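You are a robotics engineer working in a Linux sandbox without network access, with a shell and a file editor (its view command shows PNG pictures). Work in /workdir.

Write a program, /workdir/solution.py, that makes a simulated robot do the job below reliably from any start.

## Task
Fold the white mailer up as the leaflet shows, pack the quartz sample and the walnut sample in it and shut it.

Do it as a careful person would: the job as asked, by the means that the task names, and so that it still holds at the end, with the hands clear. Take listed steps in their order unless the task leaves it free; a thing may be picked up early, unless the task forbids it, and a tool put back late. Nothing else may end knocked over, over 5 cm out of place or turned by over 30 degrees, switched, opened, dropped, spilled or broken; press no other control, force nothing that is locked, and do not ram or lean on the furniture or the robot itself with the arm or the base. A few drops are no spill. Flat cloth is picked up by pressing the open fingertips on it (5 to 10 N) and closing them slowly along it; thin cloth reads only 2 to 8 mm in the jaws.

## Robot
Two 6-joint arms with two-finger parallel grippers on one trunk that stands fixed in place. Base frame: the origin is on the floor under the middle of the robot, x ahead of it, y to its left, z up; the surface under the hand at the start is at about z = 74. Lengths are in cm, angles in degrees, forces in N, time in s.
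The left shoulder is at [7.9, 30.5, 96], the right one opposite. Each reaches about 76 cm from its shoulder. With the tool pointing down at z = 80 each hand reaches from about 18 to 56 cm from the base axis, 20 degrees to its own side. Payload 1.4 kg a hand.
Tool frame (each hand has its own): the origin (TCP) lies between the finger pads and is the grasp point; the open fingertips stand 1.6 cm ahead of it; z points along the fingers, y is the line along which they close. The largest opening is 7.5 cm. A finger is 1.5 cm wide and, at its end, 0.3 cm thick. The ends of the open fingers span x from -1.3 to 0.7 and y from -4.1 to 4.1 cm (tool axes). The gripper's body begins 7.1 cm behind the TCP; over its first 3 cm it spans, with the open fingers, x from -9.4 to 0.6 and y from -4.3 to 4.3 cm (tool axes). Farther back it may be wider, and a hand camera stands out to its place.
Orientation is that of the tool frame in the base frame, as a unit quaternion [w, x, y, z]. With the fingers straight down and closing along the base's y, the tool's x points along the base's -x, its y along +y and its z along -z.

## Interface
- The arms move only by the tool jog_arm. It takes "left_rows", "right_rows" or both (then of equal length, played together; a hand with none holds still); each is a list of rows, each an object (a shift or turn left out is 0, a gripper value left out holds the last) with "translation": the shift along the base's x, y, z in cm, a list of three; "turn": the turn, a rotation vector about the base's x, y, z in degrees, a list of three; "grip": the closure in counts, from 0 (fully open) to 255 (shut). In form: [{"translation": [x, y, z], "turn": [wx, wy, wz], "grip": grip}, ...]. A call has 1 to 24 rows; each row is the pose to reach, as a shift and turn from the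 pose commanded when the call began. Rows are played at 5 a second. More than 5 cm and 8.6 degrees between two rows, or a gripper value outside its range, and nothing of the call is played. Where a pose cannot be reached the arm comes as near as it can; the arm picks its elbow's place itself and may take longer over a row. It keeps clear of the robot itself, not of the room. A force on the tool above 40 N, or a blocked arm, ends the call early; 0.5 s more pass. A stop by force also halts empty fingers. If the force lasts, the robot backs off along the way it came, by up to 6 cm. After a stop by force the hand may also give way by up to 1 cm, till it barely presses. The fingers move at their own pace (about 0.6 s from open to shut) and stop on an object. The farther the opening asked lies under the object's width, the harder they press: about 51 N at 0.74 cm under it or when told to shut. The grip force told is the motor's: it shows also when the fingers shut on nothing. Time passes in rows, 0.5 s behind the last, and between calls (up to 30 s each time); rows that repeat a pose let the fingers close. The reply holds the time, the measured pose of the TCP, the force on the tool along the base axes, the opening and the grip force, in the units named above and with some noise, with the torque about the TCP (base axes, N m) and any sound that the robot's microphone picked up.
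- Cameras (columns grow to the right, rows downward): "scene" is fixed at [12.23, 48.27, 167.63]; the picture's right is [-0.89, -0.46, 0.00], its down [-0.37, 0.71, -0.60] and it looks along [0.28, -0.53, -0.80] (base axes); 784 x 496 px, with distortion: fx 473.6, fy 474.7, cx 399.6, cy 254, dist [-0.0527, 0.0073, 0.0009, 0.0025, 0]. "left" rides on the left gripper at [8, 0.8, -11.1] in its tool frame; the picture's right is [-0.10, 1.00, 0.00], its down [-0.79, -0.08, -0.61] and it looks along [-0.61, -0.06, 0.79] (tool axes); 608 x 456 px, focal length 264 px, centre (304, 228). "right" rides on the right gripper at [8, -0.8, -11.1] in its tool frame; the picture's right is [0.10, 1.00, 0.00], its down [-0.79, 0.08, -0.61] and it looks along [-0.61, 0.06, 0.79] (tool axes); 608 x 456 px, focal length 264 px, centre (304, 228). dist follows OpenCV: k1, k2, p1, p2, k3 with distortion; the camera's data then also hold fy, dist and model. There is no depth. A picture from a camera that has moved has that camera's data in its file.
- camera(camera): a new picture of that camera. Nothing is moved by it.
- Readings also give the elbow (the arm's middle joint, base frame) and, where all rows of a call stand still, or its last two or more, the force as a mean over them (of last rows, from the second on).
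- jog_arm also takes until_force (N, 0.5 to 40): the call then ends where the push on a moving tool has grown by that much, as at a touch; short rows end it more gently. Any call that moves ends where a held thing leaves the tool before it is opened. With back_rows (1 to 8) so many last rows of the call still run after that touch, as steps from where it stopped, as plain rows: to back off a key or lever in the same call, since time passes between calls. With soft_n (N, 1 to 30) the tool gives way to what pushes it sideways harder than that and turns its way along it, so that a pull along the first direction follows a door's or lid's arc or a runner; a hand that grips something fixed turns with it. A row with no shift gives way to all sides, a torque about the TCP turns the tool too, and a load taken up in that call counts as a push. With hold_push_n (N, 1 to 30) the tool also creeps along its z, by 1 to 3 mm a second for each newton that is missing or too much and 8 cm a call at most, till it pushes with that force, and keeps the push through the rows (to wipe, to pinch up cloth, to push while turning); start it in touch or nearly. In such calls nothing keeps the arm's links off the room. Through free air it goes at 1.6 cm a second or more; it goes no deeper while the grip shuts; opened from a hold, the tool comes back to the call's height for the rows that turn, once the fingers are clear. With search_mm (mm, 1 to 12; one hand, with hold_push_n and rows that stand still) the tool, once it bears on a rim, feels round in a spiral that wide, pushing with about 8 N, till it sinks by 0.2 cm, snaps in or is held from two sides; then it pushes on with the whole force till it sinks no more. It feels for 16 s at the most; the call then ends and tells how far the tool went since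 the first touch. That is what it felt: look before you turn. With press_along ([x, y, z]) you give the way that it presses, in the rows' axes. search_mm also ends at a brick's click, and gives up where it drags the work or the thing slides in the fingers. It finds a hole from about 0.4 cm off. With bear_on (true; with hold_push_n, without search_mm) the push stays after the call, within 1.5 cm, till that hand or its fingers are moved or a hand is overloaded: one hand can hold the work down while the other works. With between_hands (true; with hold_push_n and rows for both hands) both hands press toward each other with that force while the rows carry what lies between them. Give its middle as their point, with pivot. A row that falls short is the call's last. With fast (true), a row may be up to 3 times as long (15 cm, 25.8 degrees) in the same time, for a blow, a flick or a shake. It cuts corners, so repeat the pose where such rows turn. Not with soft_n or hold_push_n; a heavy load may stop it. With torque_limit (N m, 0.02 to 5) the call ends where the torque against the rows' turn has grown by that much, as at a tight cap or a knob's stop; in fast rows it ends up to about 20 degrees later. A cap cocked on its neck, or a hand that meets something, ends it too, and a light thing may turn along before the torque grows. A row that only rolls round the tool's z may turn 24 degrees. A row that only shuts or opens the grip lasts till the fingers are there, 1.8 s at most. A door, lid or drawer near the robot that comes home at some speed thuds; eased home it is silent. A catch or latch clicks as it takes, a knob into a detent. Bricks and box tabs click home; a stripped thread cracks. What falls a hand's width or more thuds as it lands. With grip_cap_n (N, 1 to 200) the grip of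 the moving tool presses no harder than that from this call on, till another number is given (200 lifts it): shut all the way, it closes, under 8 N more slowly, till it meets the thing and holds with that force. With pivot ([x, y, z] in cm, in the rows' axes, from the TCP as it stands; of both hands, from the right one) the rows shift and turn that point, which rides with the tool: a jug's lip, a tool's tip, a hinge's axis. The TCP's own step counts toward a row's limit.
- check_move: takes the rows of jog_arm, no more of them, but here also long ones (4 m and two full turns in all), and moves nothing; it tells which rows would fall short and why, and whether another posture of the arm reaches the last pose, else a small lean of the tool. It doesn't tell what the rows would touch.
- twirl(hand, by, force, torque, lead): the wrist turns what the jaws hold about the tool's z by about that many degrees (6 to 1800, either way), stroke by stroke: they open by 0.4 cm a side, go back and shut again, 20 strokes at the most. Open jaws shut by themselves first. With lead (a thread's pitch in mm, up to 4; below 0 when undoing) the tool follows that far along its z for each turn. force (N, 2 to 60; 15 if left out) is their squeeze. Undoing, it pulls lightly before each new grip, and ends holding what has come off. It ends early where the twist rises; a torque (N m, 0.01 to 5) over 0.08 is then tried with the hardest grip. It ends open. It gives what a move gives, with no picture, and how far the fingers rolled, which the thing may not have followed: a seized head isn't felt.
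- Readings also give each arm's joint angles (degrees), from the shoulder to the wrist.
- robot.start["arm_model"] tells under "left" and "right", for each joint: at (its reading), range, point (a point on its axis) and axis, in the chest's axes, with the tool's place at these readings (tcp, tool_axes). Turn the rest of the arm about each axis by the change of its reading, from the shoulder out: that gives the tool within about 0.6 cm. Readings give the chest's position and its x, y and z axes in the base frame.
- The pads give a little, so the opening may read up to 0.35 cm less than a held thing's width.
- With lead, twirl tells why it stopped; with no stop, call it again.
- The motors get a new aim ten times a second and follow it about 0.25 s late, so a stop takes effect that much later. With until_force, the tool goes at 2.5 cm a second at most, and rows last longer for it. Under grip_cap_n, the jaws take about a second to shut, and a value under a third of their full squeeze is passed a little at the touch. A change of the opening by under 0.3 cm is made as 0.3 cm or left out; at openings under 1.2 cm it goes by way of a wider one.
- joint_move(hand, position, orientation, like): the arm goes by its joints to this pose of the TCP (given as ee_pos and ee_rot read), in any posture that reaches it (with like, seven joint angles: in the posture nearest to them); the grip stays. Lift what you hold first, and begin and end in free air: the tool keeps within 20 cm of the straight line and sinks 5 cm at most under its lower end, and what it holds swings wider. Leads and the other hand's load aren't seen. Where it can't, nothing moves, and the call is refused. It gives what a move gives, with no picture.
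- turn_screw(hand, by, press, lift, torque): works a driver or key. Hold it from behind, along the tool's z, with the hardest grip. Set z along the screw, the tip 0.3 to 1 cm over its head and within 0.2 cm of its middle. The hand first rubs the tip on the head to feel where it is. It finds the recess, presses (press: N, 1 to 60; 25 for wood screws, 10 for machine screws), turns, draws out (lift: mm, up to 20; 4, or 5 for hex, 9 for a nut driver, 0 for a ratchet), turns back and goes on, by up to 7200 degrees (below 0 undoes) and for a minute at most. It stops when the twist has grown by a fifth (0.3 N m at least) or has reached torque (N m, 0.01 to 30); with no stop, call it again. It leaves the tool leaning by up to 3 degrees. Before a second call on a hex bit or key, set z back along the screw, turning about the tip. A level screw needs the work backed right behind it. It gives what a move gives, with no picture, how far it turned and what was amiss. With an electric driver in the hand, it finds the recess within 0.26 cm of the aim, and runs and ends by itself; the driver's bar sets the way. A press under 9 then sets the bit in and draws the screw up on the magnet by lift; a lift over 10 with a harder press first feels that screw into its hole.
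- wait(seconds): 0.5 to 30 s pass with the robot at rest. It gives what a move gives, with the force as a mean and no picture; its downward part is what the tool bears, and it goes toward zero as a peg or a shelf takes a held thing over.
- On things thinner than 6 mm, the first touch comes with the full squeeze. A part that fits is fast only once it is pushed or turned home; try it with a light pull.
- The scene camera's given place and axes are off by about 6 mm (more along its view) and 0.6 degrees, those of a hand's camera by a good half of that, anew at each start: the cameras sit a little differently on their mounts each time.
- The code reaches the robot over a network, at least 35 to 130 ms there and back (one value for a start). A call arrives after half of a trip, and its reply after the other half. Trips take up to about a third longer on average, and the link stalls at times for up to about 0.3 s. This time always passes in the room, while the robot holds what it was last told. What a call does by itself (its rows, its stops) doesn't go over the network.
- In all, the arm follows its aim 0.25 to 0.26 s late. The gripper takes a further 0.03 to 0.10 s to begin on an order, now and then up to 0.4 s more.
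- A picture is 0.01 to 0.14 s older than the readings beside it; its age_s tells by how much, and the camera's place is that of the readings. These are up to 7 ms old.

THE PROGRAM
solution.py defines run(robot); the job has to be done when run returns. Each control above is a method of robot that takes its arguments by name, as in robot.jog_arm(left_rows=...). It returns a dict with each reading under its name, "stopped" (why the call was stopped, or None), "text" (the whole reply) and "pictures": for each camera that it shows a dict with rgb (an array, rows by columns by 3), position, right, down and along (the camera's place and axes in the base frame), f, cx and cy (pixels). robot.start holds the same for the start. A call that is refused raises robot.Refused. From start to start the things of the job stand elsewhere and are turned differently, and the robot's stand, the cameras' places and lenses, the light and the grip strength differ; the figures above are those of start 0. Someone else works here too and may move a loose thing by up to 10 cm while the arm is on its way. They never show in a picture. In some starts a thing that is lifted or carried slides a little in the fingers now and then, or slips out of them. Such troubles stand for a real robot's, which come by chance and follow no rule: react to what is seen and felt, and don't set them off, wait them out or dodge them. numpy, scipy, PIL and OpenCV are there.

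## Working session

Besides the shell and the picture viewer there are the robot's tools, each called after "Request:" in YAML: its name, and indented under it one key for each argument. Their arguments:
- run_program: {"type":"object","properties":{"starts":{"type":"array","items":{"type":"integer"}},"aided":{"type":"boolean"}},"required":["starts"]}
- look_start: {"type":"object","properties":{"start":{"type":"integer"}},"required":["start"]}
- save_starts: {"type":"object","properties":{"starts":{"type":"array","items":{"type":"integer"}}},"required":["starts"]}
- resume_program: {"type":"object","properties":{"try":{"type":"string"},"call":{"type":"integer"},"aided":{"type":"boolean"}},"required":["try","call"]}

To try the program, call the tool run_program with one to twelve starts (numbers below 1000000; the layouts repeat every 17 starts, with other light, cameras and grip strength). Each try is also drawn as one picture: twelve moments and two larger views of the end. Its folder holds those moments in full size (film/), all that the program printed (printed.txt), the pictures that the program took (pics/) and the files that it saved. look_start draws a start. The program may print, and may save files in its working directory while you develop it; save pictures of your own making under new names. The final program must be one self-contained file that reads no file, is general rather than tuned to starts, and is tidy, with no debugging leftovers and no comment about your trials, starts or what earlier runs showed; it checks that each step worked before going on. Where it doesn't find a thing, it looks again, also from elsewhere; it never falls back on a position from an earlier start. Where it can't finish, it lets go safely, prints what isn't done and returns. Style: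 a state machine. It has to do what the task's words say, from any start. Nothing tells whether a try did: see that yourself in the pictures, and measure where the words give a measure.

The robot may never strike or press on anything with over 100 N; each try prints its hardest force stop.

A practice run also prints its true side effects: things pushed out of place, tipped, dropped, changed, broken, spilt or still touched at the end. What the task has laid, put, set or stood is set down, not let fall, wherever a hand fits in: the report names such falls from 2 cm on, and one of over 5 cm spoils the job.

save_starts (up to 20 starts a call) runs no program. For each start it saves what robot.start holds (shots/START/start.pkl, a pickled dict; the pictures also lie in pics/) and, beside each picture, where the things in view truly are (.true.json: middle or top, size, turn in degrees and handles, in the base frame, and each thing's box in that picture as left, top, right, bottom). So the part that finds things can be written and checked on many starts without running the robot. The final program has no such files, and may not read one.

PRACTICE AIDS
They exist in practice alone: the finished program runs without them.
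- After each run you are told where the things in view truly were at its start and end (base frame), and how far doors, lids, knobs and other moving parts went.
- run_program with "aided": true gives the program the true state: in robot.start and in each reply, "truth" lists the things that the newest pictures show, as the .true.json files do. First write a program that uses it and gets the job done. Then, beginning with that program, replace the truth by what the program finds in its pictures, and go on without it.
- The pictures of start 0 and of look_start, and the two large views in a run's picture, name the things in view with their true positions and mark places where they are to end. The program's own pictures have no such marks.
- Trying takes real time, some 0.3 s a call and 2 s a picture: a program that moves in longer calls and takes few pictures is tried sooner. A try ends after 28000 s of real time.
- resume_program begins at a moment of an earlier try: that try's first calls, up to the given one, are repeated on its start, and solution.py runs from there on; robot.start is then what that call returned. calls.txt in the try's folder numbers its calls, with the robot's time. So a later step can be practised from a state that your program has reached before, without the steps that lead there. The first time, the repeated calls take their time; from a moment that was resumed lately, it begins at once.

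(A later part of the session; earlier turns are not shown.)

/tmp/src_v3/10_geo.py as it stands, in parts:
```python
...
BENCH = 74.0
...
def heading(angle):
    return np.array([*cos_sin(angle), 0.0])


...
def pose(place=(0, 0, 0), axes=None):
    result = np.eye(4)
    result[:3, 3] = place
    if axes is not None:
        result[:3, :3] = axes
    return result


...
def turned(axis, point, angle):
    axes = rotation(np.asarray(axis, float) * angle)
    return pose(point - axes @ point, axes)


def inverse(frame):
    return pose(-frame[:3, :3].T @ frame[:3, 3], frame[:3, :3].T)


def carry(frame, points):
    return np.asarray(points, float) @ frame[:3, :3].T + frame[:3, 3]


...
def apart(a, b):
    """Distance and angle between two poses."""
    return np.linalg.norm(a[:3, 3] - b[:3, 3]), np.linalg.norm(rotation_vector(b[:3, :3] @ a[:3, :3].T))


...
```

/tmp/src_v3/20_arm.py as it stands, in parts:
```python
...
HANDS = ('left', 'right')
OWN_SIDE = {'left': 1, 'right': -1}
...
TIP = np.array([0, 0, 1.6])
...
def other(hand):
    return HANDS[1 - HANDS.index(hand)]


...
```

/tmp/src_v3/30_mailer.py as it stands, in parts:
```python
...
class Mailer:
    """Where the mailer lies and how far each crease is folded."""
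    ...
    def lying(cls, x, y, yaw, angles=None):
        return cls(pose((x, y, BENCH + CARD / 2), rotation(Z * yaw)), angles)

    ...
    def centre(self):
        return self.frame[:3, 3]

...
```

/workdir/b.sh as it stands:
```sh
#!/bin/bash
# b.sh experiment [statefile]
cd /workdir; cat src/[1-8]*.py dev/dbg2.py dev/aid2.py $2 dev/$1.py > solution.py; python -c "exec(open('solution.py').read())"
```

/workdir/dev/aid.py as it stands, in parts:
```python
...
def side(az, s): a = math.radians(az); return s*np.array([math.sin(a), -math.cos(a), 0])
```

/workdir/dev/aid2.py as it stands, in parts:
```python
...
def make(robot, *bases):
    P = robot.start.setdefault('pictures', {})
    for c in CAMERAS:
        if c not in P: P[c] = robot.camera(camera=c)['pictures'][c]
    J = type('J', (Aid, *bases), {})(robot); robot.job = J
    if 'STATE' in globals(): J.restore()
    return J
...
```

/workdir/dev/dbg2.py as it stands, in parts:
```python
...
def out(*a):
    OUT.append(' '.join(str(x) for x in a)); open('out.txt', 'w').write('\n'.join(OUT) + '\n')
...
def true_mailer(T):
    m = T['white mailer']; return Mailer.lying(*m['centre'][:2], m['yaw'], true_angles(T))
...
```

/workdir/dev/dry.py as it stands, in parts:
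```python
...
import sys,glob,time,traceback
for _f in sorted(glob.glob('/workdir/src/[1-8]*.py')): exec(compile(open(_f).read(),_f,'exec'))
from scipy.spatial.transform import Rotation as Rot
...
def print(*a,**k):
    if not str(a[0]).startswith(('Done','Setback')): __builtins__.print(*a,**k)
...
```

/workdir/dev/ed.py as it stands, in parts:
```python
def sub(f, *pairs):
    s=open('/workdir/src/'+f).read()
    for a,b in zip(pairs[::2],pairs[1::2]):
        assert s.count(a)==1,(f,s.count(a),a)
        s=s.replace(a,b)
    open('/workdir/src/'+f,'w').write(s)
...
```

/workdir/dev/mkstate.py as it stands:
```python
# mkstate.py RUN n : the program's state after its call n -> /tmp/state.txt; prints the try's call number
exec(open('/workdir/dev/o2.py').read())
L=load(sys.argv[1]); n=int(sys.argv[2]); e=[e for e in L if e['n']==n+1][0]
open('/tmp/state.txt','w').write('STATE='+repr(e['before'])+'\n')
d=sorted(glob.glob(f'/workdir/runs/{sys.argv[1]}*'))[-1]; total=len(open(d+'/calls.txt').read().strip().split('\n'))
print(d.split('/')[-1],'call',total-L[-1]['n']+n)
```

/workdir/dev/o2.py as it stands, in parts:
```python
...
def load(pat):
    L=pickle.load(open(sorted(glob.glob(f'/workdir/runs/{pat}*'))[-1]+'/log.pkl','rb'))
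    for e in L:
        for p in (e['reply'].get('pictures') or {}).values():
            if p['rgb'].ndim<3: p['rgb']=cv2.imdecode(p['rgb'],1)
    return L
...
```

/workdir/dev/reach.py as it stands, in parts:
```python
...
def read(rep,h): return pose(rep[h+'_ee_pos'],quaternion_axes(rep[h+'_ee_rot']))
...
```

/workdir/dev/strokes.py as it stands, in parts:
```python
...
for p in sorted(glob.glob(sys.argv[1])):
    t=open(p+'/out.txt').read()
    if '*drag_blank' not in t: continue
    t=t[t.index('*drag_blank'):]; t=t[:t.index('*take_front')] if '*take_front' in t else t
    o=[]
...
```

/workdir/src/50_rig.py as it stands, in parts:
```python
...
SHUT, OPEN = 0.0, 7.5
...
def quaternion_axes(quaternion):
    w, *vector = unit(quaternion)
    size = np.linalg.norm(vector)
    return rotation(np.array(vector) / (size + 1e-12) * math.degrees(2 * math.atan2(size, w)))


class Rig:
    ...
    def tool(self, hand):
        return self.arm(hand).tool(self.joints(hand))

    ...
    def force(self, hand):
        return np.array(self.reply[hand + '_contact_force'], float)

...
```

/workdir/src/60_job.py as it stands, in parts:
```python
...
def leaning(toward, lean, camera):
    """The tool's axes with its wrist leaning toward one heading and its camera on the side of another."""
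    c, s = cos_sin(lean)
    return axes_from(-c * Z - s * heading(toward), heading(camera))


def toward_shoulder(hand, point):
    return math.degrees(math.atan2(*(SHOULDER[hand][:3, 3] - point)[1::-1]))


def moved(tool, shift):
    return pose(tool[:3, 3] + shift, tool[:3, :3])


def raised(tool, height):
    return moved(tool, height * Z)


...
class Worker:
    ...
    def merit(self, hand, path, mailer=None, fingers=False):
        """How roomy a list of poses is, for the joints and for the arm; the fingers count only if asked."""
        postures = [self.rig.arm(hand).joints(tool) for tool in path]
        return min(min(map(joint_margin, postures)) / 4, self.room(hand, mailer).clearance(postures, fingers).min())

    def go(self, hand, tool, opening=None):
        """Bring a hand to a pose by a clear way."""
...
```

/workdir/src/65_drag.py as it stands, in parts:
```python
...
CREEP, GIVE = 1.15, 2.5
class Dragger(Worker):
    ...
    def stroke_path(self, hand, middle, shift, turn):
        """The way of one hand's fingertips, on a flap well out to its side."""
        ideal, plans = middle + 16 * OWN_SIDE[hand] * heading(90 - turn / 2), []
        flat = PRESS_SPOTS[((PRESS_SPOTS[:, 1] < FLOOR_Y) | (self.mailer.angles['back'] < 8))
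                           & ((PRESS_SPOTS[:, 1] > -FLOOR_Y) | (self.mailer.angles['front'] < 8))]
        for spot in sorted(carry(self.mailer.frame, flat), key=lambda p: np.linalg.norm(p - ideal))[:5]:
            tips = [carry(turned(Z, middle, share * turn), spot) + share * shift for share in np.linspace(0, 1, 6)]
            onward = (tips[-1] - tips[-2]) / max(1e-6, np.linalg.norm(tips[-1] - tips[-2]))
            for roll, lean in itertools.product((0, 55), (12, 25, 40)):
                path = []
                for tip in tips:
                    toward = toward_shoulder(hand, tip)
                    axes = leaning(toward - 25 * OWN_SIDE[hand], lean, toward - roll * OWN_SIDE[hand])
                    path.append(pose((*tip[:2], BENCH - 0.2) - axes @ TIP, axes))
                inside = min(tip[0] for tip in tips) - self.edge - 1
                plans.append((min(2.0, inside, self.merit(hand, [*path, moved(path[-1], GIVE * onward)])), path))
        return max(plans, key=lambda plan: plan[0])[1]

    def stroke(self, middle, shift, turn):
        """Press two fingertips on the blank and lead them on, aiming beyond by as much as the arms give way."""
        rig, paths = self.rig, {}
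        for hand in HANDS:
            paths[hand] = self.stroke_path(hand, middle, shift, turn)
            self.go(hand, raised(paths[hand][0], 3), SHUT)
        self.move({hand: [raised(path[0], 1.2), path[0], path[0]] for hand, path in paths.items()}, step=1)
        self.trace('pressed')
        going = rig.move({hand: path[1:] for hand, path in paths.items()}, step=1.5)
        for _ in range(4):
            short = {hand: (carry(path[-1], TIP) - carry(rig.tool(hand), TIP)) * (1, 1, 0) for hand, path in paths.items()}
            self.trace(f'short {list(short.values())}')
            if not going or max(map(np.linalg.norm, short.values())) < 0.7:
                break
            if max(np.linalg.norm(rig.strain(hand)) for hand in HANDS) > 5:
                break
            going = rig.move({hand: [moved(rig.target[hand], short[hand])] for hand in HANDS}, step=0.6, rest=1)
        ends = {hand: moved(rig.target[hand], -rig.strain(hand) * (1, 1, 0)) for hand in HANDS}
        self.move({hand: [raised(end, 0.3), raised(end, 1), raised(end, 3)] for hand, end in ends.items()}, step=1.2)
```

View /workdir/pics/a.png

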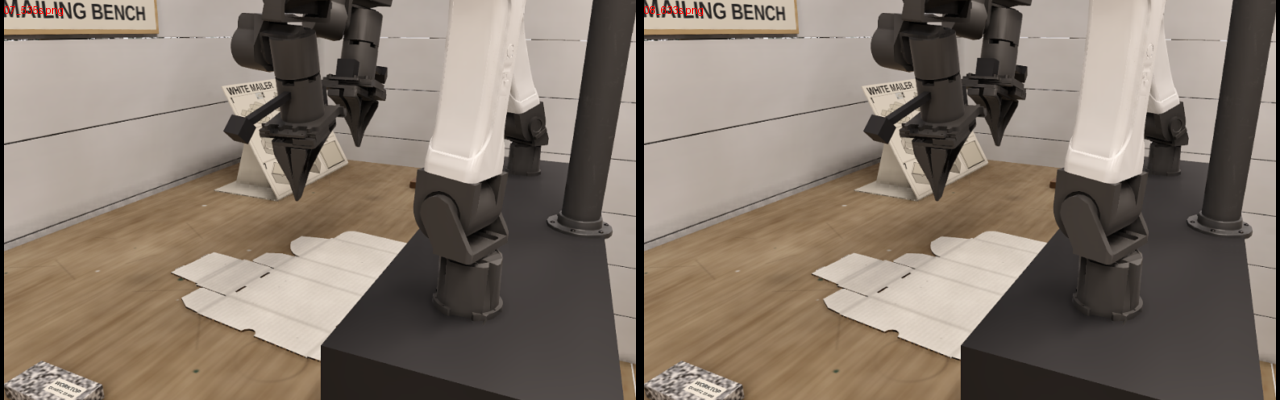

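```bash
cd /workdir && cat > dev/spots.py <<'EOF'
import sys,re,glob,pickle
exec(''.join(open(f).read() for f in sorted(glob.glob('src/[1-8]*.py'))))
np.set_printoptions(suppress=True,precision=1,linewidth=200)
for d in sys.argv[1:]:
    L=pickle.load(open(d+'/log.pkl','rb')); t=open(d+'/out.txt').read()
    t=t[t.index('*drag_blank'):]; t=t[:t.index('*take_front')] if '*take_front' in t else t
    print(d)
    for m in list(re.finditer(r'\[(\d+) t=\d+\] pressed: \[([-\d.]+), ([-\d.]+), [\d.]+\] y([-\d.]+)',t))[:9]:
        n=int(m[1]); M=Mailer.lying(float(m[2]),float(m[3]),float(m[4])); s=f'{m[2]},{m[3]},{m[4]} '
        for h in HANDS:
            r=[e for e in L if e['n']==n][0]['reply']; T=pose(r[h+'_ee_pos'],quaternion_axes(r[h+'_ee_rot']))
            r2=[e for e in L if e['n']==n+2][0]['reply']; T2=pose(r2[h+'_ee_pos'],quaternion_axes(r2[h+'_ee_rot']))
            tip=carry(T,TIP); z=-T[:3,2]
            s+=f"| {h[0]} at {carry(inverse(M.frame),tip)[:2]} lean {math.degrees(math.acos(z[2])):.0f} to {math.degrees(math.atan2(z[1],z[0])):.0f} cam {math.degrees(math.atan2(T[1,0],T[0,0])):.0f} went {(carry(T2,TIP)-tip)[:2]} "
        print('  ',s)
EOF
ls runs/070_start170002/log.pkl; python dev/spots.py runs/073_start340002 runs/073_start425002 runs/073_start425019 runs/073_start340001 runs/070_start170002 runs/070_start255002
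```

```text
runs/070_start170002/log.pkl
runs/073_start340002
   53.5,13.6,126.0 | l at [12.7 -3. ] lean 16 to 153 cam 177 went [-13.  -5.] | r at [-10.8  17.7] lean 13 to -125 cam -151 went [-12.5  -3.6] 
   43.7,10.5,127.0 | l at [ 3.3 -8.8] lean 17 to 142 cam 110 went [-16.    1.1] | r at [-3.1 19.1] lean 14 to -109 cam -136 went [12.9 -2.6] 
   43.4,13.0,158.0 | l at [-4.4 -8.6] lean 16 to 145 cam 112 went [-18.2   7.1] | r at [-3.5 18.8] lean 13 to -121 cam -147 went [-7.2  5.5] 
   35.7,17.4,164.0 | l at [-4.  -8.7] lean 17 to 150 cam 117 went [-8.  1.] | r at [-3.6 18.6] lean 14 to -112 cam -137 went [-0.4  0.2] 
   35.0,17.5,166.0 | l at [-4.1 -8.9] lean 16 to 150 cam 118 went [-7.1  0.5] | r at [-3.4 18.6] lean 14 to -111 cam -137 went [-0.3  0.2] 
   34.6,17.6,167.0 | l at [-3.9 -8.8] lean 16 to 149 cam 118 went [-6.7  0.3] | r at [-3.3 18.7] lean 14 to -112 cam -137 went [-0.2 -0. ] 
   33.9,17.7,169.0 | l at [-4.1 -8.5] lean 16 to 150 cam 118 went [-5.3  0.2] | r at [-3.4 18.7] lean 14 to -112 cam -137 went [-0.2  0. ] 
   33.5,17.7,170.0 | l at [-4.  -8.8] lean 16 to 149 cam 118 went [-4.6 -0.1] | r at [-3.2 18.6] lean 14 to -111 cam -137 went [ 0.  -0.1] 
   33.2,17.7,170.0 | l at [-3.9 -8.8] lean 16 to 151 cam 118 went [-3.9 -0.2] | r at [-3.5 18.6] lean 14 to -111 cam -137 went [ 0.  -0.1] 
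runs/073_start425002
   53.5,13.6,126.0 | l at [12.6 -3.3] lean 17 to 154 cam 177 went [-13.5  -5. ] | r at [-10.9  17.5] lean 14 to -125 cam -151 went [-13.1  -3.9] 
   42.0,10.0,127.0 | l at [ 3.2 -9.1] lean 17 to 141 cam 109 went [-14.2   1.5] | r at [-3.3 18.8] lean 13 to -107 cam -135 went [14.4 -2.1] 
   41.7,12.8,164.0 | l at [-4.4 -8.9] lean 17 to 144 cam 112 went [-15.3   6.3] | r at [-3.7 18.5] lean 13 to -121 cam -148 went [-7.8  5.6] 
   32.7,17.6,172.0 | l at [-4.4 -9.1] lean 16 to 152 cam 175 went [-2.6 -0.4] | r at [-3.5 18.5] lean 13 to -110 cam -137 went [-0.1 -0.2] 
runs/073_start425019
   53.5,13.6,126.0 | l at [12.3 -3.2] lean 17 to 155 cam 177 went [-13.4  -4.8] | r at [-10.9  17.7] lean 13 to -123 cam -151 went [-13.1  -3.6] 
   42.4,10.2,126.0 | l at [ 2.9 -8.9] lean 17 to 143 cam 109 went [-15.    1.7] | r at [-3.3 19.1] lean 13 to -106 cam -134 went [14.5 -2.3] 
   41.5,13.0,164.0 | l at [-4.6 -8.6] lean 17 to 146 cam 112 went [-15.2   6.3] | r at [-3.6 18.6] lean 13 to -119 cam -147 went [-7.7  5.5] 
   33.3,17.5,170.0 | l at [-4.4 -8.6] lean 17 to 150 cam 117 went [-4.5  0.3] | r at [-3.4 18.5] lean 13 to -109 cam -137 went [-0.2  0.1] 
   32.9,17.5,171.0 | l at [-4.5 -8.9] lean 16 to 153 cam 175 went [-3.5  0.2] | r at [-3.3 18.7] lean 13 to -108 cam -137 went [-0.2  0. ] 
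   32.2,17.5,172.0 | l at [-4.4 -8.9] lean 16 to 152 cam 175 went [-1.6 -0. ] | r at [-3.6 18.6] lean 13 to -109 cam -136 went [-0.  -0.1] 
   31.8,17.5,173.0 | l at [-4.4 -8.9] lean 16 to 152 cam 175 went [-0.9 -0.2] | r at [-3.6 18.6] lean 13 to -109 cam -136 went [ 0.  -0.1] 
   31.6,17.4,174.0 | l at [-4.5 -9. ] lean 16 to 153 cam 175 went [-0.5 -0.2] | r at [-3.5 18.7] lean 13 to -109 cam -137 went [ 0. -0.] 
runs/073_start340001
   41.8,-7.6,-74.0 | l at [-11.6   8.3] lean 11 to 127 cam 153 went [-9.8 16.1] | r at [13.   3.1] lean 41 to -138 cam -180 went [-10.1  15.5] 
   35.0,4.4,-72.0 | l at [-13.1   2.8] lean 10 to 132 cam 160 went [11.5  0.1] | r at [12.   8.3] lean 12 to -111 cam -148 went [-14.1   0.9] 
   34.5,7.7,-113.0 | l at [-11.8  -8.6] lean 11 to 138 cam 166 went [17. -0.] | r at [11.2 17.7] lean 12 to -117 cam -97 went [-18.4   2.8] 
   38.6,9.6,-153.0 | l at [-3.9 -9.2] lean 10 to 138 cam 165 went [5.2 1. ] | r at [ 4.3 18.9] lean 12 to -115 cam -151 went [-11.7   3.8] 
   39.0,10.6,-172.0 | l at [-3.9 -9.1] lean 11 to 142 cam 168 went [-7.1  6.6] | r at [-4.  19.1] lean 12 to -116 cam -151 went [-14.1   7.1] 
   31.8,15.9,-179.0 | l at [-4. -9.] lean 10 to 147 cam 174 went [-0.3  0.8] | r at [-3.7 19.2] lean 12 to -102 cam -139 went [-2.5  1.5] 
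runs/070_start170002
   53.5,13.6,126.0 | l at [12.6 -2.7] lean 16 to 156 cam 177 went [-13.2  -5. ] | r at [-10.9  17.7] lean 13 to -124 cam -151 went [-12.9  -3.7] 
   42.3,10.1,127.0 | l at [ 3.2 -8.6] lean 17 to 145 cam 168 went [-14.3   1.5] | r at [-3.2 19.1] lean 13 to -106 cam -135 went [15.1 -1.7] 
   40.4,12.8,168.0 | l at [-4.1 -8.5] lean 17 to 146 cam 170 went [-13.1   7.9] | r at [-3.7 18.6] lean 13 to -120 cam -148 went [-6.4  6.9] 
   32.3,18.1,177.0 | l at [-4.1 -8.8] lean 16 to 154 cam 177 went [-2.8  0.4] | r at [-3.8 18.4] lean 14 to -111 cam -138 went [-0.7  0.4] 
runs/070_start255002
   53.5,13.6,126.0 | l at [13.  -3.2] lean 16 to 155 cam 177 went [-13.6  -5.3] | r at [-10.9  17.6] lean 13 to -123 cam -151 went [-13.5  -4. ] 
   41.8,9.8,126.0 | l at [ 3.6 -9. ] lean 17 to 143 cam 167 went [-13.6   1.7] | r at [-3.4 19. ] lean 13 to -106 cam -134 went [15.3 -1.8] 
   40.0,12.3,168.0 | l at [-4.1 -8.9] lean 17 to 146 cam 169 went [-12.8   8.4] | r at [-3.8 18.6] lean 13 to -120 cam -148 went [-6.1  7.2] 
   31.9,17.9,178.0 | l at [-4.1 -9.2] lean 16 to 154 cam 177 went [-1.2  0.4] | r at [-3.6 18.5] lean 13 to -109 cam -138 went [-0.4  0.3] 
```

```bash
cd /workdir && cat r.sh dev/c18.py dev/aid2.py | cut -c1-260; sed -n 118,135p runs/073_start340002/calls.txt | cut -c1-160; cat runs/073_start340002/state90.txt | cut -c1-300 | head; grep -n "TIP =" src/*.py
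```

```text
#!/bin/bash
# r.sh RUN n FROM [extra python] : builds the dev job to resume at the state before program call n+1
cd /workdir; python dev/mkstate.py $1 $2 && echo "FROM='$3'; $4" >> /tmp/state.txt && cat /tmp/hook.py >> /tmp/state.txt; ./b.sh c18 /tmp/state.txt
HIDE = True
def main(robot):
    J = make(robot, Job); trace = J.trace; count = [0]
    def things():
        T = robot.truth; B = inverse(true_mailer(T).frame)
        return ' '.join(f"{n[0]}{T[n + ' sample']['centre'][:2]} in{carry(B, T[n + ' sample']['centre']).round(1)} t{T[n + ' sample']['tilt']}" for n in ('quartz', 'walnut') if n + ' sample' in T)
    def t(tag, hands=HANDS):
        if tag.startswith('STATE'):
            show(J.rig, '*' + tag[6:]); J.save()
            if tag[6:] == 'fold_wings': out('*', things())
            if tag[6:] == globals().get('UNTIL'): raise RuntimeError('until')
            return
        if tag.startswith('SETBACK'):
            import traceback, sys; out('*', [f'{t.name}:{t.lineno}' for t in traceback.extract_tb(sys.exc_info()[2])][1:])
            trace('*' + tag, hands); count[0] += 1
            if count[0] >= globals().get('MAXSB', 3): raise RuntimeError('stop')
            return
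        trace(tag, hands)
        if tag == 'seen' and 'white mailer' in robot.fresh:
            m, T = J.fit.mailer, true_mailer(robot.truth)
            bad = {short(n): round(a - T.angles[n]) for n, a in m.angles.items() if abs(a - T.angles[n]) > 6 and not (n[-1] in '+-' and n[:4] != 'wing' and abs(T.angles[n] - 90) < 12) and not ('ear' in n and T.angles[n] < 0)}
            d = (m.centre - T.centre)[:2]
            if bad or np.abs(d).max() > .6 or abs(wrap(m.yaw - T.yaw)) > 2 or J.fit.share() < .55: out(f'* [{robot.n}] misfit {d.round(1)} {wrap(m.yaw - T.yaw):.0f} {bad} share {J.fit.share():.2f}')
        if tag in ('down', 'taken') and hands != HANDS or tag[:4] == 'felt': out('*   ', tag, things())
    J.trace = t
    if 'hook' in globals(): hook(J)
    J.run(globals().get('FROM', 'explore')); J.rig.wait(10); J.peek('*end'); out('*', things())
class Aid:
    fit = None
    def trace(s, tag, hands=HANDS):
        if tag == 'seen':
            m = s.fit.mailer; out(f"      seen {m.centre.round(1)} y{m.yaw:.1f} t{math.degrees(math.acos(min(1, m.frame[2, 2]))):.0f} " + ' '.join(f'{short(n)}={a:.0f}' for n, a in m.angles.items() if abs(a) > 1.5 and not (HIDE and n[:3] not in ('lid', 'tuc', 
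        show(s.rig, tag, hands)
    def snapshot(s):
        if s.mailer is None: return None
        return dict(errors=s.rig.calibration.errors.round(3).tolist(), frame=s.mailer.frame.round(5).tolist(), angles={k: round(float(a), 1) for k, a in s.mailer.angles.items()}, edge=s.edge, packed=list(s.packed), locked=list(s.locked), command={h: c.round(5)
    def save(s):
        out('SAVE', s.rig.robot.n); open(f'state{s.rig.robot.n}.txt', 'w').write('STATE=' + repr(s.snapshot()) + '\n')
    def restore(s):
        s.rig.calibration = Calibration(np.array(STATE['errors'])); s.mailer = Mailer(np.array(STATE['frame']), STATE['angles']); s.edge = STATE['edge']; s.packed = list(STATE["packed"]); s.locked = set(STATE['locked']); s.holding.update(STATE.get('holding', (
        s.rig.command = {h: np.array(c) for h, c in STATE['command'].items()}; s.rig.target = {h: np.array(c) for h, c in STATE['target'].items()}; s.rig.jaws = STATE['jaws']; s.samples = {k: np.array(f) for k, f in STATE['samples'].items()}
        m = np.zeros(GRID.shape[:2], bool)
        for k, a, b in STATE['clutter']: m[k, a:b + 1] = True
        s.clutter = distance_map(m)
    def peek(s, tag, cameras=('left', 'right')):
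        for c in cameras: s.rig.robot.camera(camera=c)
        s.trace(tag)
def make(robot, *bases):
    P = robot.start.setdefault('pictures', {})
    for c in CAMERAS:
        if c not in P: P[c] = robot.camera(camera=c)['pictures'][c]
    J = type('J', (Aid, *bases), {})(robot); robot.job = J
    if 'STATE' in globals(): J.restore()
    return J
def run(robot):
    def guarded(spy):
        try: main(spy)
        except Exception as e:
            import traceback; out('FAIL', repr(e), [f'{t.name}:{t.lineno}' for t in traceback.extract_tb(e.__traceback__)][2:])
        for c in CAMERAS: spy.camera(camera=c)
    dev_run(robot, guarded)
118 237.0 s jog_arm
119 240.5 s jog_arm
120 242.1 s jog_arm
121 245.7 s jog_arm
122 247.5 s jog_arm
123 249.4 s jog_arm
124 252.1 s jog_arm
125 254.4 s jog_arm
126 254.6 s camera
127 254.7 s camera
128 254.8 s camera
129 259.6 s jog_arm
130 263.0 s jog_arm
131 264.7 s jog_arm
132 267.3 s jog_arm
133 269.2 s jog_arm
134 271.0 s jog_arm
135 273.8 s jog_arm
STATE={'errors': [[0.315, 0.23, 0.157, 4.586, 0.146, 2.194, 0.038, 0.028, -0.004, 0.014, -0.108, 0.0, -0.065, -0.128, 0.18, -0.016, 0.05, -0.359], [0.085, 0.134, 0.169, 0.62, 0.187, -1.346, -0.038, -0.038, -0.01, -0.016, 0.041, 0.0, 0.301, -0.259, -0.394, -0.156, 0.162, 0.235], [0.0, 0.0, 0.0, 0.0, 
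src/20_arm.py:13:TIP = np.array([0, 0, 1.6])
src/40_see.py:4:FINGERTIP = np.array([0.65, 3.85, 0.9])
```

```bash
cd /workdir && cat dev/mkstate.py | cut -c1-200; cat > dev/c30.py <<'EOF'
HIDE = True
def main(robot):
    J = make(robot, Job); rig = J.rig
    def truth():
        robot.camera(camera='left'); return true_mailer(robot.truth)
    M = truth()
    for lean, off, cam, depth in [(12,25,0,.2),(12,0,0,.2),(12,25,55,.2),(12,55,55,.2),(0,0,55,.2),(12,25,55,.55),(25,55,55,.2),(12,90,55,.2)]:
        for way in (-4, 4):
            spots = {'left': carry(M.frame, np.array([-4, -9.3, 0])), 'right': carry(M.frame, np.array([-4, 19., 0]))}
            paths = {}
            for hand, spot in spots.items():
                toward = toward_shoulder(hand, spot); side = OWN_SIDE[hand]
                axes = leaning(toward - off, lean, toward - cam) if hand == 'left' else leaning(toward + 25, 12, toward)
                d = depth if hand == 'left' else .2
                turn = -way / 28.3 * 57.3
                paths[hand] = [pose((*carry(turned(Z, spots['right'], s * turn), spot)[:2], BENCH - d) - axes @ TIP, axes) for s in (0, .5, 1)]
            J.mailer = M
            J.stroke_path = lambda hand, *a: paths[hand]
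            J.trace = lambda tag, hands=HANDS: F.append((rig.force('left').round(), carry(rig.tool('left'), TIP)))
            F = []
            J.stroke(None, None, None)
            N = truth(); went = (carry(N.frame, np.array([-4, -9.3, 0])) - spots['left'])[:2]; tip = (F[-1][1] - F[0][1])[:2]
            out(f'* lean {lean} off {off} cam {cam} d {depth} way {way}: eff {went @ tip / (tip @ tip):.2f} tip {tip.round(1)} F {[list(f) for f, _ in F[:1] + F[-1:]]} x {N.centre[0]:.1f} yaw {N.yaw:.0f}')
            M = N
EOF
python dev/mkstate.py 073_start340002 128 && ./b.sh c30 /tmp/state.txt
```

```text
# mkstate.py RUN n : the program's state after its call n -> /tmp/state.txt; prints the try's call number
exec(open('/workdir/dev/o2.py').read())
L=load(sys.argv[1]); n=int(sys.argv[2]); e=[e for e in L if e['n']==n+1][0]
open('/tmp/state.txt','w').write('STATE='+repr(e['before'])+'\n')
d=sorted(glob.glob(f'/workdir/runs/{sys.argv[1]}*'))[-1]; total=len(open(d+'/calls.txt').read().strip().split('\n'))
print(d.split('/')[-1],'call',total-L[-1]['n']+n)
073_start340002 call 128
```

Request:
resume_program:
  try: "073_start340002"
  call: 128
  aided: true

```text
start 340002: the program ran to its end; ended at 419 s after 121 calls; force stops 0; side effects: none; picture: runs/074_start340002/film.png
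truly, at the start (base frame, cm): white mailer middle [53.5, 13.6, 74.1], turned 126.0 degrees; quartz sample middle [28.4, 30.8, 74.9], turned 176.0 degrees; white mailer inside top [53.2, 13.4, 74.3], turned 126.0 degrees; walnut sample middle [45.6, -16.4, 74.9], turned 115.0 degrees; white mailer right back ear middle [39.5, 18.1, 74.1], turned to 0.0 degrees (shut 90.0, open 0.0); white mailer right lid wing middle [32.9, 12.1, 74.1], turned to 0.0 degrees (shut 90.0, open 0.0); white mailer right inner wall middle [41.7, 29.6, 74.1], turned to 0.0 degrees (shut 90.0, open 0.0); white mailer right wall top middle [43.8, 26.9, 74.1], turned to 0.0 degrees (shut 90.0, open 0.0); white mailer right outer wall middle [45.8, 24.1, 74.1], turned to -0.0 degrees (shut 90.0, open 0.0); white mailer back wall middle [46.4, 8.4, 74.1], turned to -0.0 degrees (shut 90.0, open 0.0); white mailer lid middle [39.5, 3.2, 74.1], turned to -0.0 degrees (shut 90.0, open 0.0); white mailer right front ear middle [53.4, 28.4, 74.1], turned to -0.0 degrees (shut 90.0, open 0.0); white mailer tuck flap middle [32.8, -1.7, 74.1], turned to -0.0 degrees (shut 90.0, open 0.0); white mailer front wall middle [60.6, 18.8, 74.1], turned to 0.0 degrees (shut 90.0, open 0.0); mailer leaflet middle [68.8, -43.4, 87.3], turned -91.0 degrees; white mailer left lid wing middle [46.0, -5.7, 74.1], turned to 0.0 degrees (shut 90.0, open 0.0)
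truly, at the end (base frame, cm): white mailer middle [38.5, 17.7, 74.2], turned 158.0 degrees; quartz sample middle [46.0, 49.8, 74.9], turned -179.0 degrees; white mailer inside top [38.3, 17.3, 74.3], turned 158.0 degrees; walnut sample middle [29.4, -49.9, 74.9], turned 179.0 degrees; white mailer lid middle [31.9, 1.5, 74.1], turned to 0.0 degrees (shut 90.0, open 0.0); white mailer left front ear middle [52.8, 21.2, 74.2], turned to 0.1 degrees (shut 90.0, open 0.0); white mailer left lid wing middle [42.1, -2.7, 74.2], turned to 0.1 degrees (shut 90.0, open 0.0); white mailer tuck flap middle [28.8, -6.2, 74.2], turned to 0.0 degrees (shut 90.0, open 0.0); white mailer front wall middle [41.7, 25.8, 74.2], turned to -0.0 degrees (shut 90.0, open 0.0); white mailer left outer wall middle [50.5, 12.8, 74.2], turned to 0.0 degrees (shut 90.0, open 0.0); white mailer back wall middle [35.2, 9.5, 74.2], turned to -0.0 degrees (shut 90.0, open 0.0); white mailer left wall top middle [53.7, 11.5, 74.2], turned to -0.0 degrees (shut 90.0, open 0.0); white mailer left back ear middle [46.3, 5.1, 74.2], turned to 0.1 degrees (shut 90.0, open 0.0); white mailer right lid wing middle [21.7, 5.6, 74.2], turned to 0.1 degrees (shut 90.0, open 0.0); white mailer left inner wall middle [56.9, 10.2, 74.2], turned to 0.0 degrees (shut 90.0, open 0.0); white mailer right back ear middle [24.1, 14.1, 74.2], turned to 0.1 degrees (shut 90.0, open 0.0)
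truly, parts that move: white mailer right back ear turns from 90 (shut) to 0 (open) degrees: 0 at the start, 0 to 0.1 on the way, 0.1 at the end; white mailer right lid wing turns from 90 (shut) to 0 (open) degrees: 0 at the start, 0 to 0.1 on the way, 0.1 at the end; white mailer right inner wall turns from 90 (shut) to 0 (open) degrees: 0 at the start, 0 to 0 on the way, 0 at the end; white mailer right wall top turns from 90 (shut) to 0 (open) degrees: 0 at the start, 0 to 0.2 on the way, 0.2 at the end; white mailer right outer wall turns from 90 (shut) to 0 (open) degrees: -0 at the start, -0 to -0 on the way, 0 at the end; white mailer back wall turns from 90 (shut) to 0 (open) degrees: -0 at the start, -0 to -0 on the way, -0 at the end; white mailer lid turns from 90 (shut) to 0 (open) degrees: -0 at the start, -0 to -0 on the way, 0 at the end; white mailer right front ear turns from 90 (shut) to 0 (open) degrees: -0 at the start, -0 to 0.1 on the way, 0.1 at the end
```

```bash
cd /workdir && cat runs/074_start340002/out.txt | cut -c1-220
```

```text
* lean 12 off 25 cam 0 d 0.2 way -4: eff 0.13 tip [-3.7 1] F [[np.float64(-0.0), np.float64(0.0), np.float64(9.0)], [np.float64(6.0), np.float64(-1.0), np.float64(7.0)]] x 35.4 yaw 165
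* lean 12 off 25 cam 0 d 0.2 way 4: eff 0.12 tip [4.1 -1.6] F [[np.float64(-1.0), np.float64(1.0), np.float64(12.0)], [np.float64(-7.0), np.float64(3.0), np.float64(10.0)]] x 35.8 yaw 164
* lean 12 off 0 cam 0 d 0.2 way -4: eff 0.09 tip [-3.8 0.9] F [[np.float64(-2.0), np.float64(1.0), np.float64(13.0)], [np.float64(4.0), np.float64(-2.0), np.float64(7.0)]] x 35.6 yaw 165
* lean 12 off 0 cam 0 d 0.2 way 4: eff 0.21 tip [4.1 -1.5] F [[np.float64(-2.0), np.float64(1.0), np.float64(12.0)], [np.float64(-5.0), np.float64(2.0), np.float64(13.0)]] x 36.2 yaw 163
* lean 12 off 25 cam 55 d 0.2 way -4: eff 0.10 tip [-3.8 0.9] F [[np.float64(-2.0), np.float64(-0.0), np.float64(8.0)], [np.float64(3.0), np.float64(-1.0), np.float64(5.0)]] x 36.0 yaw 164
* lean 12 off 25 cam 55 d 0.2 way 4: eff 0.20 tip [4.6 -1.5] F [[np.float64(-4.0), np.float64(0.0), np.float64(12.0)], [np.float64(-1.0), np.float64(1.0), np.float64(12.0)]] x 36.7 yaw 162
* lean 12 off 55 cam 55 d 0.2 way -4: eff 0.05 tip [-3.8 0.9] F [[np.float64(-3.0), np.float64(0.0), np.float64(12.0)], [np.float64(5.0), np.float64(-1.0), np.float64(6.0)]] x 36.5 yaw 162
* lean 12 off 55 cam 55 d 0.2 way 4: eff 0.14 tip [4.1 -1.7] F [[np.float64(-3.0), np.float64(0.0), np.float64(11.0)], [np.float64(-6.0), np.float64(2.0), np.float64(9.0)]] x 37.0 yaw 161
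* lean 0 off 0 cam 55 d 0.2 way -4: eff 0.12 tip [-3.8 1.2] F [[np.float64(-0.0), np.float64(-1.0), np.float64(9.0)], [np.float64(6.0), np.float64(-2.0), np.float64(10.0)]] x 36.7 yaw 162
* lean 0 off 0 cam 55 d 0.2 way 4: eff 0.11 tip [3.8 -1.6] F [[np.float64(-3.0), np.float64(-2.0), np.float64(7.0)], [np.float64(-4.0), np.float64(2.0), np.float64(4.0)]] x 37.0 yaw 161
* lean 12 off 25 cam 55 d 0.55 way -4: eff 0.11 tip [-4 1.2] F [[np.float64(-4.0), np.float64(-1.0), np.float64(20.0)], [np.float64(4.0), np.float64(-2.0), np.float64(7.0)]] x 36.7 yaw 162
* lean 12 off 25 cam 55 d 0.55 way 4: eff 0.57 tip [2.6 -1.1] F [[np.float64(-5.0), np.float64(-0.0), np.float64(24.0)], [np.float64(-11.0), np.float64(3.0), np.float64(18.0)]] x 37.9 yaw 159
* lean 25 off 55 cam 55 d 0.2 way -4: eff 0.10 tip [-3.7 1.1] F [[np.float64(-3.0), np.float64(1.0), np.float64(14.0)], [np.float64(4.0), np.float64(-1.0), np.float64(4.0)]] x 37.7 yaw 160
* lean 25 off 55 cam 55 d 0.2 way 4: eff 0.56 tip [1.5 -0.9] F [[np.float64(-3.0), np.float64(1.0), np.float64(13.0)], [np.float64(-11.0), np.float64(6.0), np.float64(23.0)]] x 38.3 yaw 158
* lean 12 off 90 cam 55 d 0.2 way -4: eff 0.10 tip [-3.4 1.3] F [[np.float64(1.0), np.float64(1.0), np.float64(7.0)], [np.float64(6.0), np.float64(-1.0), np.float64(9.0)]] x 38.1 yaw 159
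* lean 12 off 90 cam 55 d 0.2 way 4: eff 0.12 tip [4 -1.8] F [[np.float64(0.0), np.float64(1.0), np.float64(6.0)], [np.float64(-5.0), np.float64(1.0), np.float64(5.0)]] x 38.5 yaw 158
```

```bash
cd /workdir && ls -l --time-style=full-iso runs/074_start340002/ | cut -c30-120
python - <<'EOF'
s=open('dev/c30.py').read()
s=s.replace("for lean, off, cam, depth in [(12,25,0,.2),(12,0,0,.2),(12,25,55,.2),(12,55,55,.2),(0,0,55,.2),(12,25,55,.55),(25,55,55,.2),(12,90,55,.2)]:",
"for lean, off, cam, depth, light in [(12,25,0,.45,-.02),(0,0,0,.45,-.02),(12,90,55,.45,-.02),(12,25,0,.7,.05),(0,0,55,.6,.2),(12,25,55,.2,-.1)]:")
s=s.replace("else .2\n","else light\n").replace("F.append((rig.force('left').round(),","F.append(((float(rig.force('left')[2]), float(rig.force('right')[2])),")
s=s.replace("d {depth} way","d {depth} {light} way").replace("{[list(f) for f, _ in F[:1] + F[-1:]]}","{[f for f, _ in F[:1] + F[-1:]]}")
s=s.replace("x {N.centre[0]:.1f}","anchor {(carry(N.frame, np.array([-4, 19., 0])) - spots['right'])[:2].round(1)} x {N.centre[0]:.1f}")
open('dev/c30.py','w').write(s)
EOF
./b.sh c30 /tmp/state.txt
```

```text
710 1970-01-01 00:00:00.000000000 +0000 calls.txt
096 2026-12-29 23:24:11.948869548 +0000 film
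504 1970-01-01 00:00:00.000000000 +0000 film.png
420 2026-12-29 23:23:25.560871631 +0000 log.pkl
007 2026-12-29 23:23:19.856871887 +0000 out.txt
096 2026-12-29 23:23:25.516871633 +0000 pics
  0 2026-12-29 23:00:26.312430240 +0000 printed.txt
173 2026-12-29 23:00:25.781513812 +0000 solution.py
```

Request:
resume_program:
  try: "073_start340002"
  call: 128
  aided: true

```text
start 340002: the program ran to its end; ended at 391 s after 96 calls; force stops 0; side effects: none; picture: runs/075_start340002/film.png
truly, at the start (base frame, cm): white mailer middle [53.5, 13.6, 74.1], turned 126.0 degrees; quartz sample middle [28.4, 30.8, 74.9], turned 176.0 degrees; white mailer inside top [53.2, 13.4, 74.3], turned 126.0 degrees; walnut sample middle [45.6, -16.4, 74.9], turned 115.0 degrees; white mailer right back ear middle [39.5, 18.1, 74.1], turned to 0.0 degrees (shut 90.0, open 0.0); white mailer right lid wing middle [32.9, 12.1, 74.1], turned to 0.0 degrees (shut 90.0, open 0.0); white mailer right inner wall middle [41.7, 29.6, 74.1], turned to 0.0 degrees (shut 90.0, open 0.0); white mailer right wall top middle [43.8, 26.9, 74.1], turned to 0.0 degrees (shut 90.0, open 0.0); white mailer right outer wall middle [45.8, 24.1, 74.1], turned to -0.0 degrees (shut 90.0, open 0.0); white mailer back wall middle [46.4, 8.4, 74.1], turned to -0.0 degrees (shut 90.0, open 0.0); white mailer lid middle [39.5, 3.2, 74.1], turned to -0.0 degrees (shut 90.0, open 0.0); white mailer right front ear middle [53.4, 28.4, 74.1], turned to -0.0 degrees (shut 90.0, open 0.0); white mailer tuck flap middle [32.8, -1.7, 74.1], turned to -0.0 degrees (shut 90.0, open 0.0); white mailer front wall middle [60.6, 18.8, 74.1], turned to 0.0 degrees (shut 90.0, open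 0.0); mailer leaflet middle [68.8, -43.4, 87.3], turned -91.0 degrees; white mailer left lid wing middle [46.0, -5.7, 74.1], turned to 0.0 degrees (shut 90.0, open 0.0)
truly, at the end (base frame, cm): white mailer middle [39.3, 17.4, 74.2], turned 156.0 degrees; quartz sample middle [46.0, 49.8, 74.9], turned -179.0 degrees; white mailer inside top [39.1, 17.0, 74.3], turned 156.0 degrees; walnut sample middle [29.4, -49.9, 74.9], turned 179.0 degrees; white mailer lid middle [32.2, 1.4, 74.1], turned to 0.0 degrees (shut 90.0, open 0.0); white mailer front wall middle [42.8, 25.4, 74.2], turned to -0.0 degrees (shut 90.0, open 0.0); white mailer left front ear middle [53.7, 20.5, 74.2], turned to 0.1 degrees (shut 90.0, open 0.0); white mailer tuck flap middle [28.9, -6.1, 74.2], turned to 0.0 degrees (shut 90.0, open 0.0); white mailer left lid wing middle [42.3, -3.0, 74.2], turned to 0.1 degrees (shut 90.0, open 0.0); white mailer back wall middle [35.7, 9.3, 74.2], turned to -0.0 degrees (shut 90.0, open 0.0); white mailer left outer wall middle [51.2, 12.2, 74.2], turned to 0.0 degrees (shut 90.0, open 0.0); white mailer left back ear middle [46.7, 4.6, 74.2], turned to 0.1 degrees (shut 90.0, open 0.0); white mailer left wall top middle [54.3, 10.8, 74.2], turned to -0.0 degrees (shut 90.0, open 0.0); white mailer right lid wing middle [22.1, 5.9, 74.2], turned to 0.1 degrees (shut 90.0, open 0.0); white mailer left inner wall middle [57.5, 9.4, 74.2], turned to 0.0 degrees (shut 90.0, open 0.0); white mailer right front ear middle [31.8, 30.2, 74.2], turned to 0.1 degrees (shut 90.0, open 0.0)
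truly, parts that move: white mailer right back ear turns from 90 (shut) to 0 (open) degrees: 0 at the start, 0 to 0.1 on the way, 0.1 at the end; white mailer right lid wing turns from 90 (shut) to 0 (open) degrees: 0 at the start, 0 to 0.1 on the way, 0.1 at the end; white mailer right inner wall turns from 90 (shut) to 0 (open) degrees: 0 at the start, 0 to 0 on the way, 0 at the end; white mailer right wall top turns from 90 (shut) to 0 (open) degrees: 0 at the start, 0 to 0.2 on the way, 0.2 at the end; white mailer right outer wall turns from 90 (shut) to 0 (open) degrees: -0 at the start, -0 to -0 on the way, 0 at the end; white mailer back wall turns from 90 (shut) to 0 (open) degrees: -0 at the start, -0 to -0 on the way, -0 at the end; white mailer lid turns from 90 (shut) to 0 (open) degrees: -0 at the start, -0 to -0 on the way, 0 at the end; white mailer right front ear turns from 90 (shut) to 0 (open) degrees: -0 at the start, -0 to 0.1 on the way, 0.1 at the end
```

```bash
cd /workdir && cat runs/075_start340002/out.txt | cut -c1-220
```

```text
* lean 12 off 25 cam 0 d 0.45 -0.02 way -4: eff 0.11 tip [-3.4 0.9] F [(18.0, 9.3), (9.5, 9.4)] anchor [0.1 0.1] x 35.5 yaw 165
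* lean 12 off 25 cam 0 d 0.45 -0.02 way 4: eff 0.64 tip [3 -1.1] F [(17.3, 7.5), (14.4, 8.4)] anchor [0.1 -0.1] x 36.9 yaw 161
* lean 0 off 0 cam 0 d 0.45 -0.02 way -4: eff 0.38 tip [-1.8 0.6] F [(11.3, 8.0), (16.0, 8.9)] anchor [0.3 0] x 36.5 yaw 163
* lean 0 off 0 cam 0 d 0.45 -0.02 way 4: eff 0.25 tip [3.6 -1.4] F [(12.0, 7.2), (6.0, 5.2)] anchor [0 0.1] x 37.2 yaw 161
* lean 12 off 90 cam 55 d 0.45 -0.02 way -4: eff 0.47 tip [-3.4 1] F [(9.2, 7.5), (13.2, 7.2)] anchor [-0.2 0] x 36.0 yaw 164
* lean 12 off 90 cam 55 d 0.45 -0.02 way 4: eff 0.20 tip [4.3 -1.6] F [(10.8, 8.7), (5.1, 8.5)] anchor [-0.1 0.1] x 36.6 yaw 162
* lean 12 off 25 cam 0 d 0.7 0.05 way -4: eff 0.10 tip [-3.6 1] F [(19.5, 9.9), (9.2, 10.6)] anchor [0.1 0.1] x 36.4 yaw 163
* lean 12 off 25 cam 0 d 0.7 0.05 way 4: eff 0.58 tip [2.5 -1.1] F [(24.2, 9.1), (15.8, 8.8)] anchor [0.1 -0.1] x 37.5 yaw 160
* lean 0 off 0 cam 55 d 0.6 0.2 way -4: eff 0.11 tip [-3.4 1.2] F [(14.3, 11.2), (11.9, 9.6)] anchor [0.1 0.1] x 37.3 yaw 161
* lean 0 off 0 cam 55 d 0.6 0.2 way 4: eff 0.09 tip [3.5 -1.7] F [(13.5, 11.4), (8.0, 14.1)] anchor [-0.1 0] x 37.5 yaw 160
* lean 12 off 25 cam 55 d 0.2 -0.1 way -4: eff 0.13 tip [-4.4 1.2] F [(13.7, 5.2), (4.5, 8.2)] anchor [-0.1 0.1] x 37.1 yaw 161
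* lean 12 off 25 cam 55 d 0.2 -0.1 way 4: eff 0.61 tip [4.4 -1.9] F [(15.0, 6.0), (12.3, 8.8)] anchor [0.5 0.1] x 39.3 yaw 156
```

```bash
cd /workdir && python - <<'EOF'
exec(open('dev/ed.py').read())
sub('65_drag.py', '''        """The way of one hand's fingertips, on a flap well out to its side."""
''', '''        """The way of one hand's fingertips, on a flap well out to its side; fingers that trail their wrist grip poorly."""
''', '''            for roll, lean in itertools.product((0, 55), (12, 25, 40)):
''', '''            for (aside, roll), lean in itertools.product(((25, 0), (90, 55)), (12, 25, 40)):
''', '''                    axes = leaning(toward - 25 * OWN_SIDE[hand], lean, toward - roll * OWN_SIDE[hand])
''', '''                    axes = leaning(toward - aside * OWN_SIDE[hand], lean, toward - roll * OWN_SIDE[hand])
''', '''                plans.append((min(2.0, inside, self.merit(hand, [*path, moved(path[-1], GIVE * onward)])), path))
''', '''                trailing = heading(toward - aside * OWN_SIDE[hand]) @ onward > 0.7
                room = self.merit(hand, [*path, moved(path[-1], GIVE * onward)])
                plans.append((min(1.7 if trailing else 2.0, inside, room), path))
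''', '''        """Press two fingertips on the blank and lead them on, aiming beyond by as much as the arms give way."""
        rig, paths = self.rig, {}
        for hand in HANDS:
            paths[hand] = self.stroke_path(hand, middle, shift, turn)
            self.go(hand, raised(paths[hand][0], 3), SHUT)
''', '''        """Press two fingertips on the blank and lead them on, aiming beyond by as much as the arms give way.

        A fingertip that hardly moves would pin the blank, so it presses more lightly than the other."""
        rig, paths, ways = self.rig, {}, {}
        for hand in HANDS:
            paths[hand] = self.stroke_path(hand, middle, shift, turn)
            ways[hand] = apart(paths[hand][0], paths[hand][-1])[0] + 0.01
            self.go(hand, raised(paths[hand][0], 3), SHUT)
        for hand in HANDS:
            ease = np.interp(ways[hand] / sum(ways.values()), (0.2, 0.4, 0.6, 0.8), (0.22, 0, 0, -0.25))
            paths[hand] = [raised(tool, ease) for tool in paths[hand]]
''')
EOF
sed -n 34,80p src/65_drag.py; grep -n "def apart" -A4 src/10_geo.py; cat dev/sweep.py | head -30
```

```text
    def stroke_path(self, hand, middle, shift, turn):
        """The way of one hand's fingertips, on a flap well out to its side; fingers that trail their wrist grip poorly."""
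        ideal, plans = middle + 16 * OWN_SIDE[hand] * heading(90 - turn / 2), []
        flat = PRESS_SPOTS[((PRESS_SPOTS[:, 1] < FLOOR_Y) | (self.mailer.angles['back'] < 8))
                           & ((PRESS_SPOTS[:, 1] > -FLOOR_Y) | (self.mailer.angles['front'] < 8))]
        for spot in sorted(carry(self.mailer.frame, flat), key=lambda p: np.linalg.norm(p - ideal))[:5]:
            tips = [carry(turned(Z, middle, share * turn), spot) + share * shift for share in np.linspace(0, 1, 6)]
            onward = (tips[-1] - tips[-2]) / max(1e-6, np.linalg.norm(tips[-1] - tips[-2]))
            for (aside, roll), lean in itertools.product(((25, 0), (90, 55)), (12, 25, 40)):
                path = []
                for tip in tips:
                    toward = toward_shoulder(hand, tip)
                    axes = leaning(toward - aside * OWN_SIDE[hand], lean, toward - roll * OWN_SIDE[hand])
                    path.append(pose((*tip[:2], BENCH - 0.2) - axes @ TIP, axes))
                inside = min(tip[0] for tip in tips) - self.edge - 1
                trailing = heading(toward - aside * OWN_SIDE[hand]) @ onward > 0.7
                room = self.merit(hand, [*path, moved(path[-1], GIVE * onward)])
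                plans.append((min(1.7 if trailing else 2.0, inside, room), path))
        return max(plans, key=lambda plan: plan[0])[1]

    def stroke(self, middle, shift, turn):
        """Press two fingertips on the blank and lead them on, aiming beyond by as much as the arms give way.

        A fingertip that hardly moves would pin the blank, so it presses more lightly than the other."""
        rig, paths, ways = self.rig, {}, {}
        for hand in HANDS:
            paths[hand] = self.stroke_path(hand, middle, shift, turn)
            ways[hand] = apart(paths[hand][0], paths[hand][-1])[0] + 0.01
            self.go(hand, raised(paths[hand][0], 3), SHUT)
        for hand in HANDS:
            ease = np.interp(ways[hand] / sum(ways.values()), (0.2, 0.4, 0.6, 0.8), (0.22, 0, 0, -0.25))
            paths[hand] = [raised(tool, ease) for tool in paths[hand]]
        self.move({hand: [raised(path[0], 1.2), path[0], path[0]] for hand, path in paths.items()}, step=1)
        self.trace('pressed')
        going = rig.move({hand: path[1:] for hand, path in paths.items()}, step=1.5)
        for _ in range(4):
            short = {hand: (carry(path[-1], TIP) - carry(rig.tool(hand), TIP)) * (1, 1, 0) for hand, path in paths.items()}
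            self.trace(f'short {list(short.values())}')
            if not going or max(map(np.linalg.norm, short.values())) < 0.7:
                break
            if max(np.linalg.norm(rig.strain(hand)) for hand in HANDS) > 5:
                break
            going = rig.move({hand: [moved(rig.target[hand], short[hand])] for hand in HANDS}, step=0.6, rest=1)
        ends = {hand: moved(rig.target[hand], -rig.strain(hand) * (1, 1, 0)) for hand in HANDS}
        self.move({hand: [raised(end, 0.3), raised(end, 1), raised(end, 3)] for hand, end in ends.items()}, step=1.2)


77:def apart(a, b):
78-    """Distance and angle between two poses."""
79-    return np.linalg.norm(a[:3, 3] - b[:3, 3]), np.linalg.norm(rotation_vector(b[:3, :3] @ a[:3, :3].T))
80-
81-
import sys,io,contextlib,os
os.environ['OMP_NUM_THREADS']=os.environ['OPENBLAS_NUM_THREADS']='1'
exec(open('/workdir/dev/dry.py').read())
from multiprocessing import Pool
def one(a):
    f=io.StringIO()
    with contextlib.redirect_stdout(f): lay(a[0],a[1],limit=.5)
    return f.getvalue()
jobs=[(n,(sx*1.2,sy*1.2,sz*4)) for n in eval(sys.argv[1]) for sx,sy,sz in eval(sys.argv[2])]
with Pool(os.cpu_count()) as p:
    for r in p.imap(one,jobs): __builtins__.print(r,end='',flush=True)
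```

```bash
cd /workdir && nproc && printf "MAXSB=2\nUNTIL='take_front'\n" > /tmp/s.txt; ./b.sh c18 /tmp/s.txt && grep -n "take_front" src/85_run.py | head -3; timeout 200 python dev/sweep.py "(2,4)" "[(1,1,1)]" 2>&1 | cut -c1-200 | tail -20
```

```text
2
12:    'drag_blank': State('slide the blank to the edge', 'take_front', 'drag_blank', WALLS),
13:    'take_front': State('take hold of the front wall', 'start_back', 'drag_blank', WALLS),
# 2 edge 18.4 off (1.2, 1.2, 4): calls 563 pics 165 rows 3627 cpu 68 fold_ear/go rclutter=-0.1; fold_ears/fold_ear rclutter=0.4
# 4 edge 33.4 off (1.2, 1.2, 4): calls 585 pics 171 rows 3765 cpu 67 slide_box/let_go rj6=0.3,lj6=0.3; lower_lid rj3=-2.4
```

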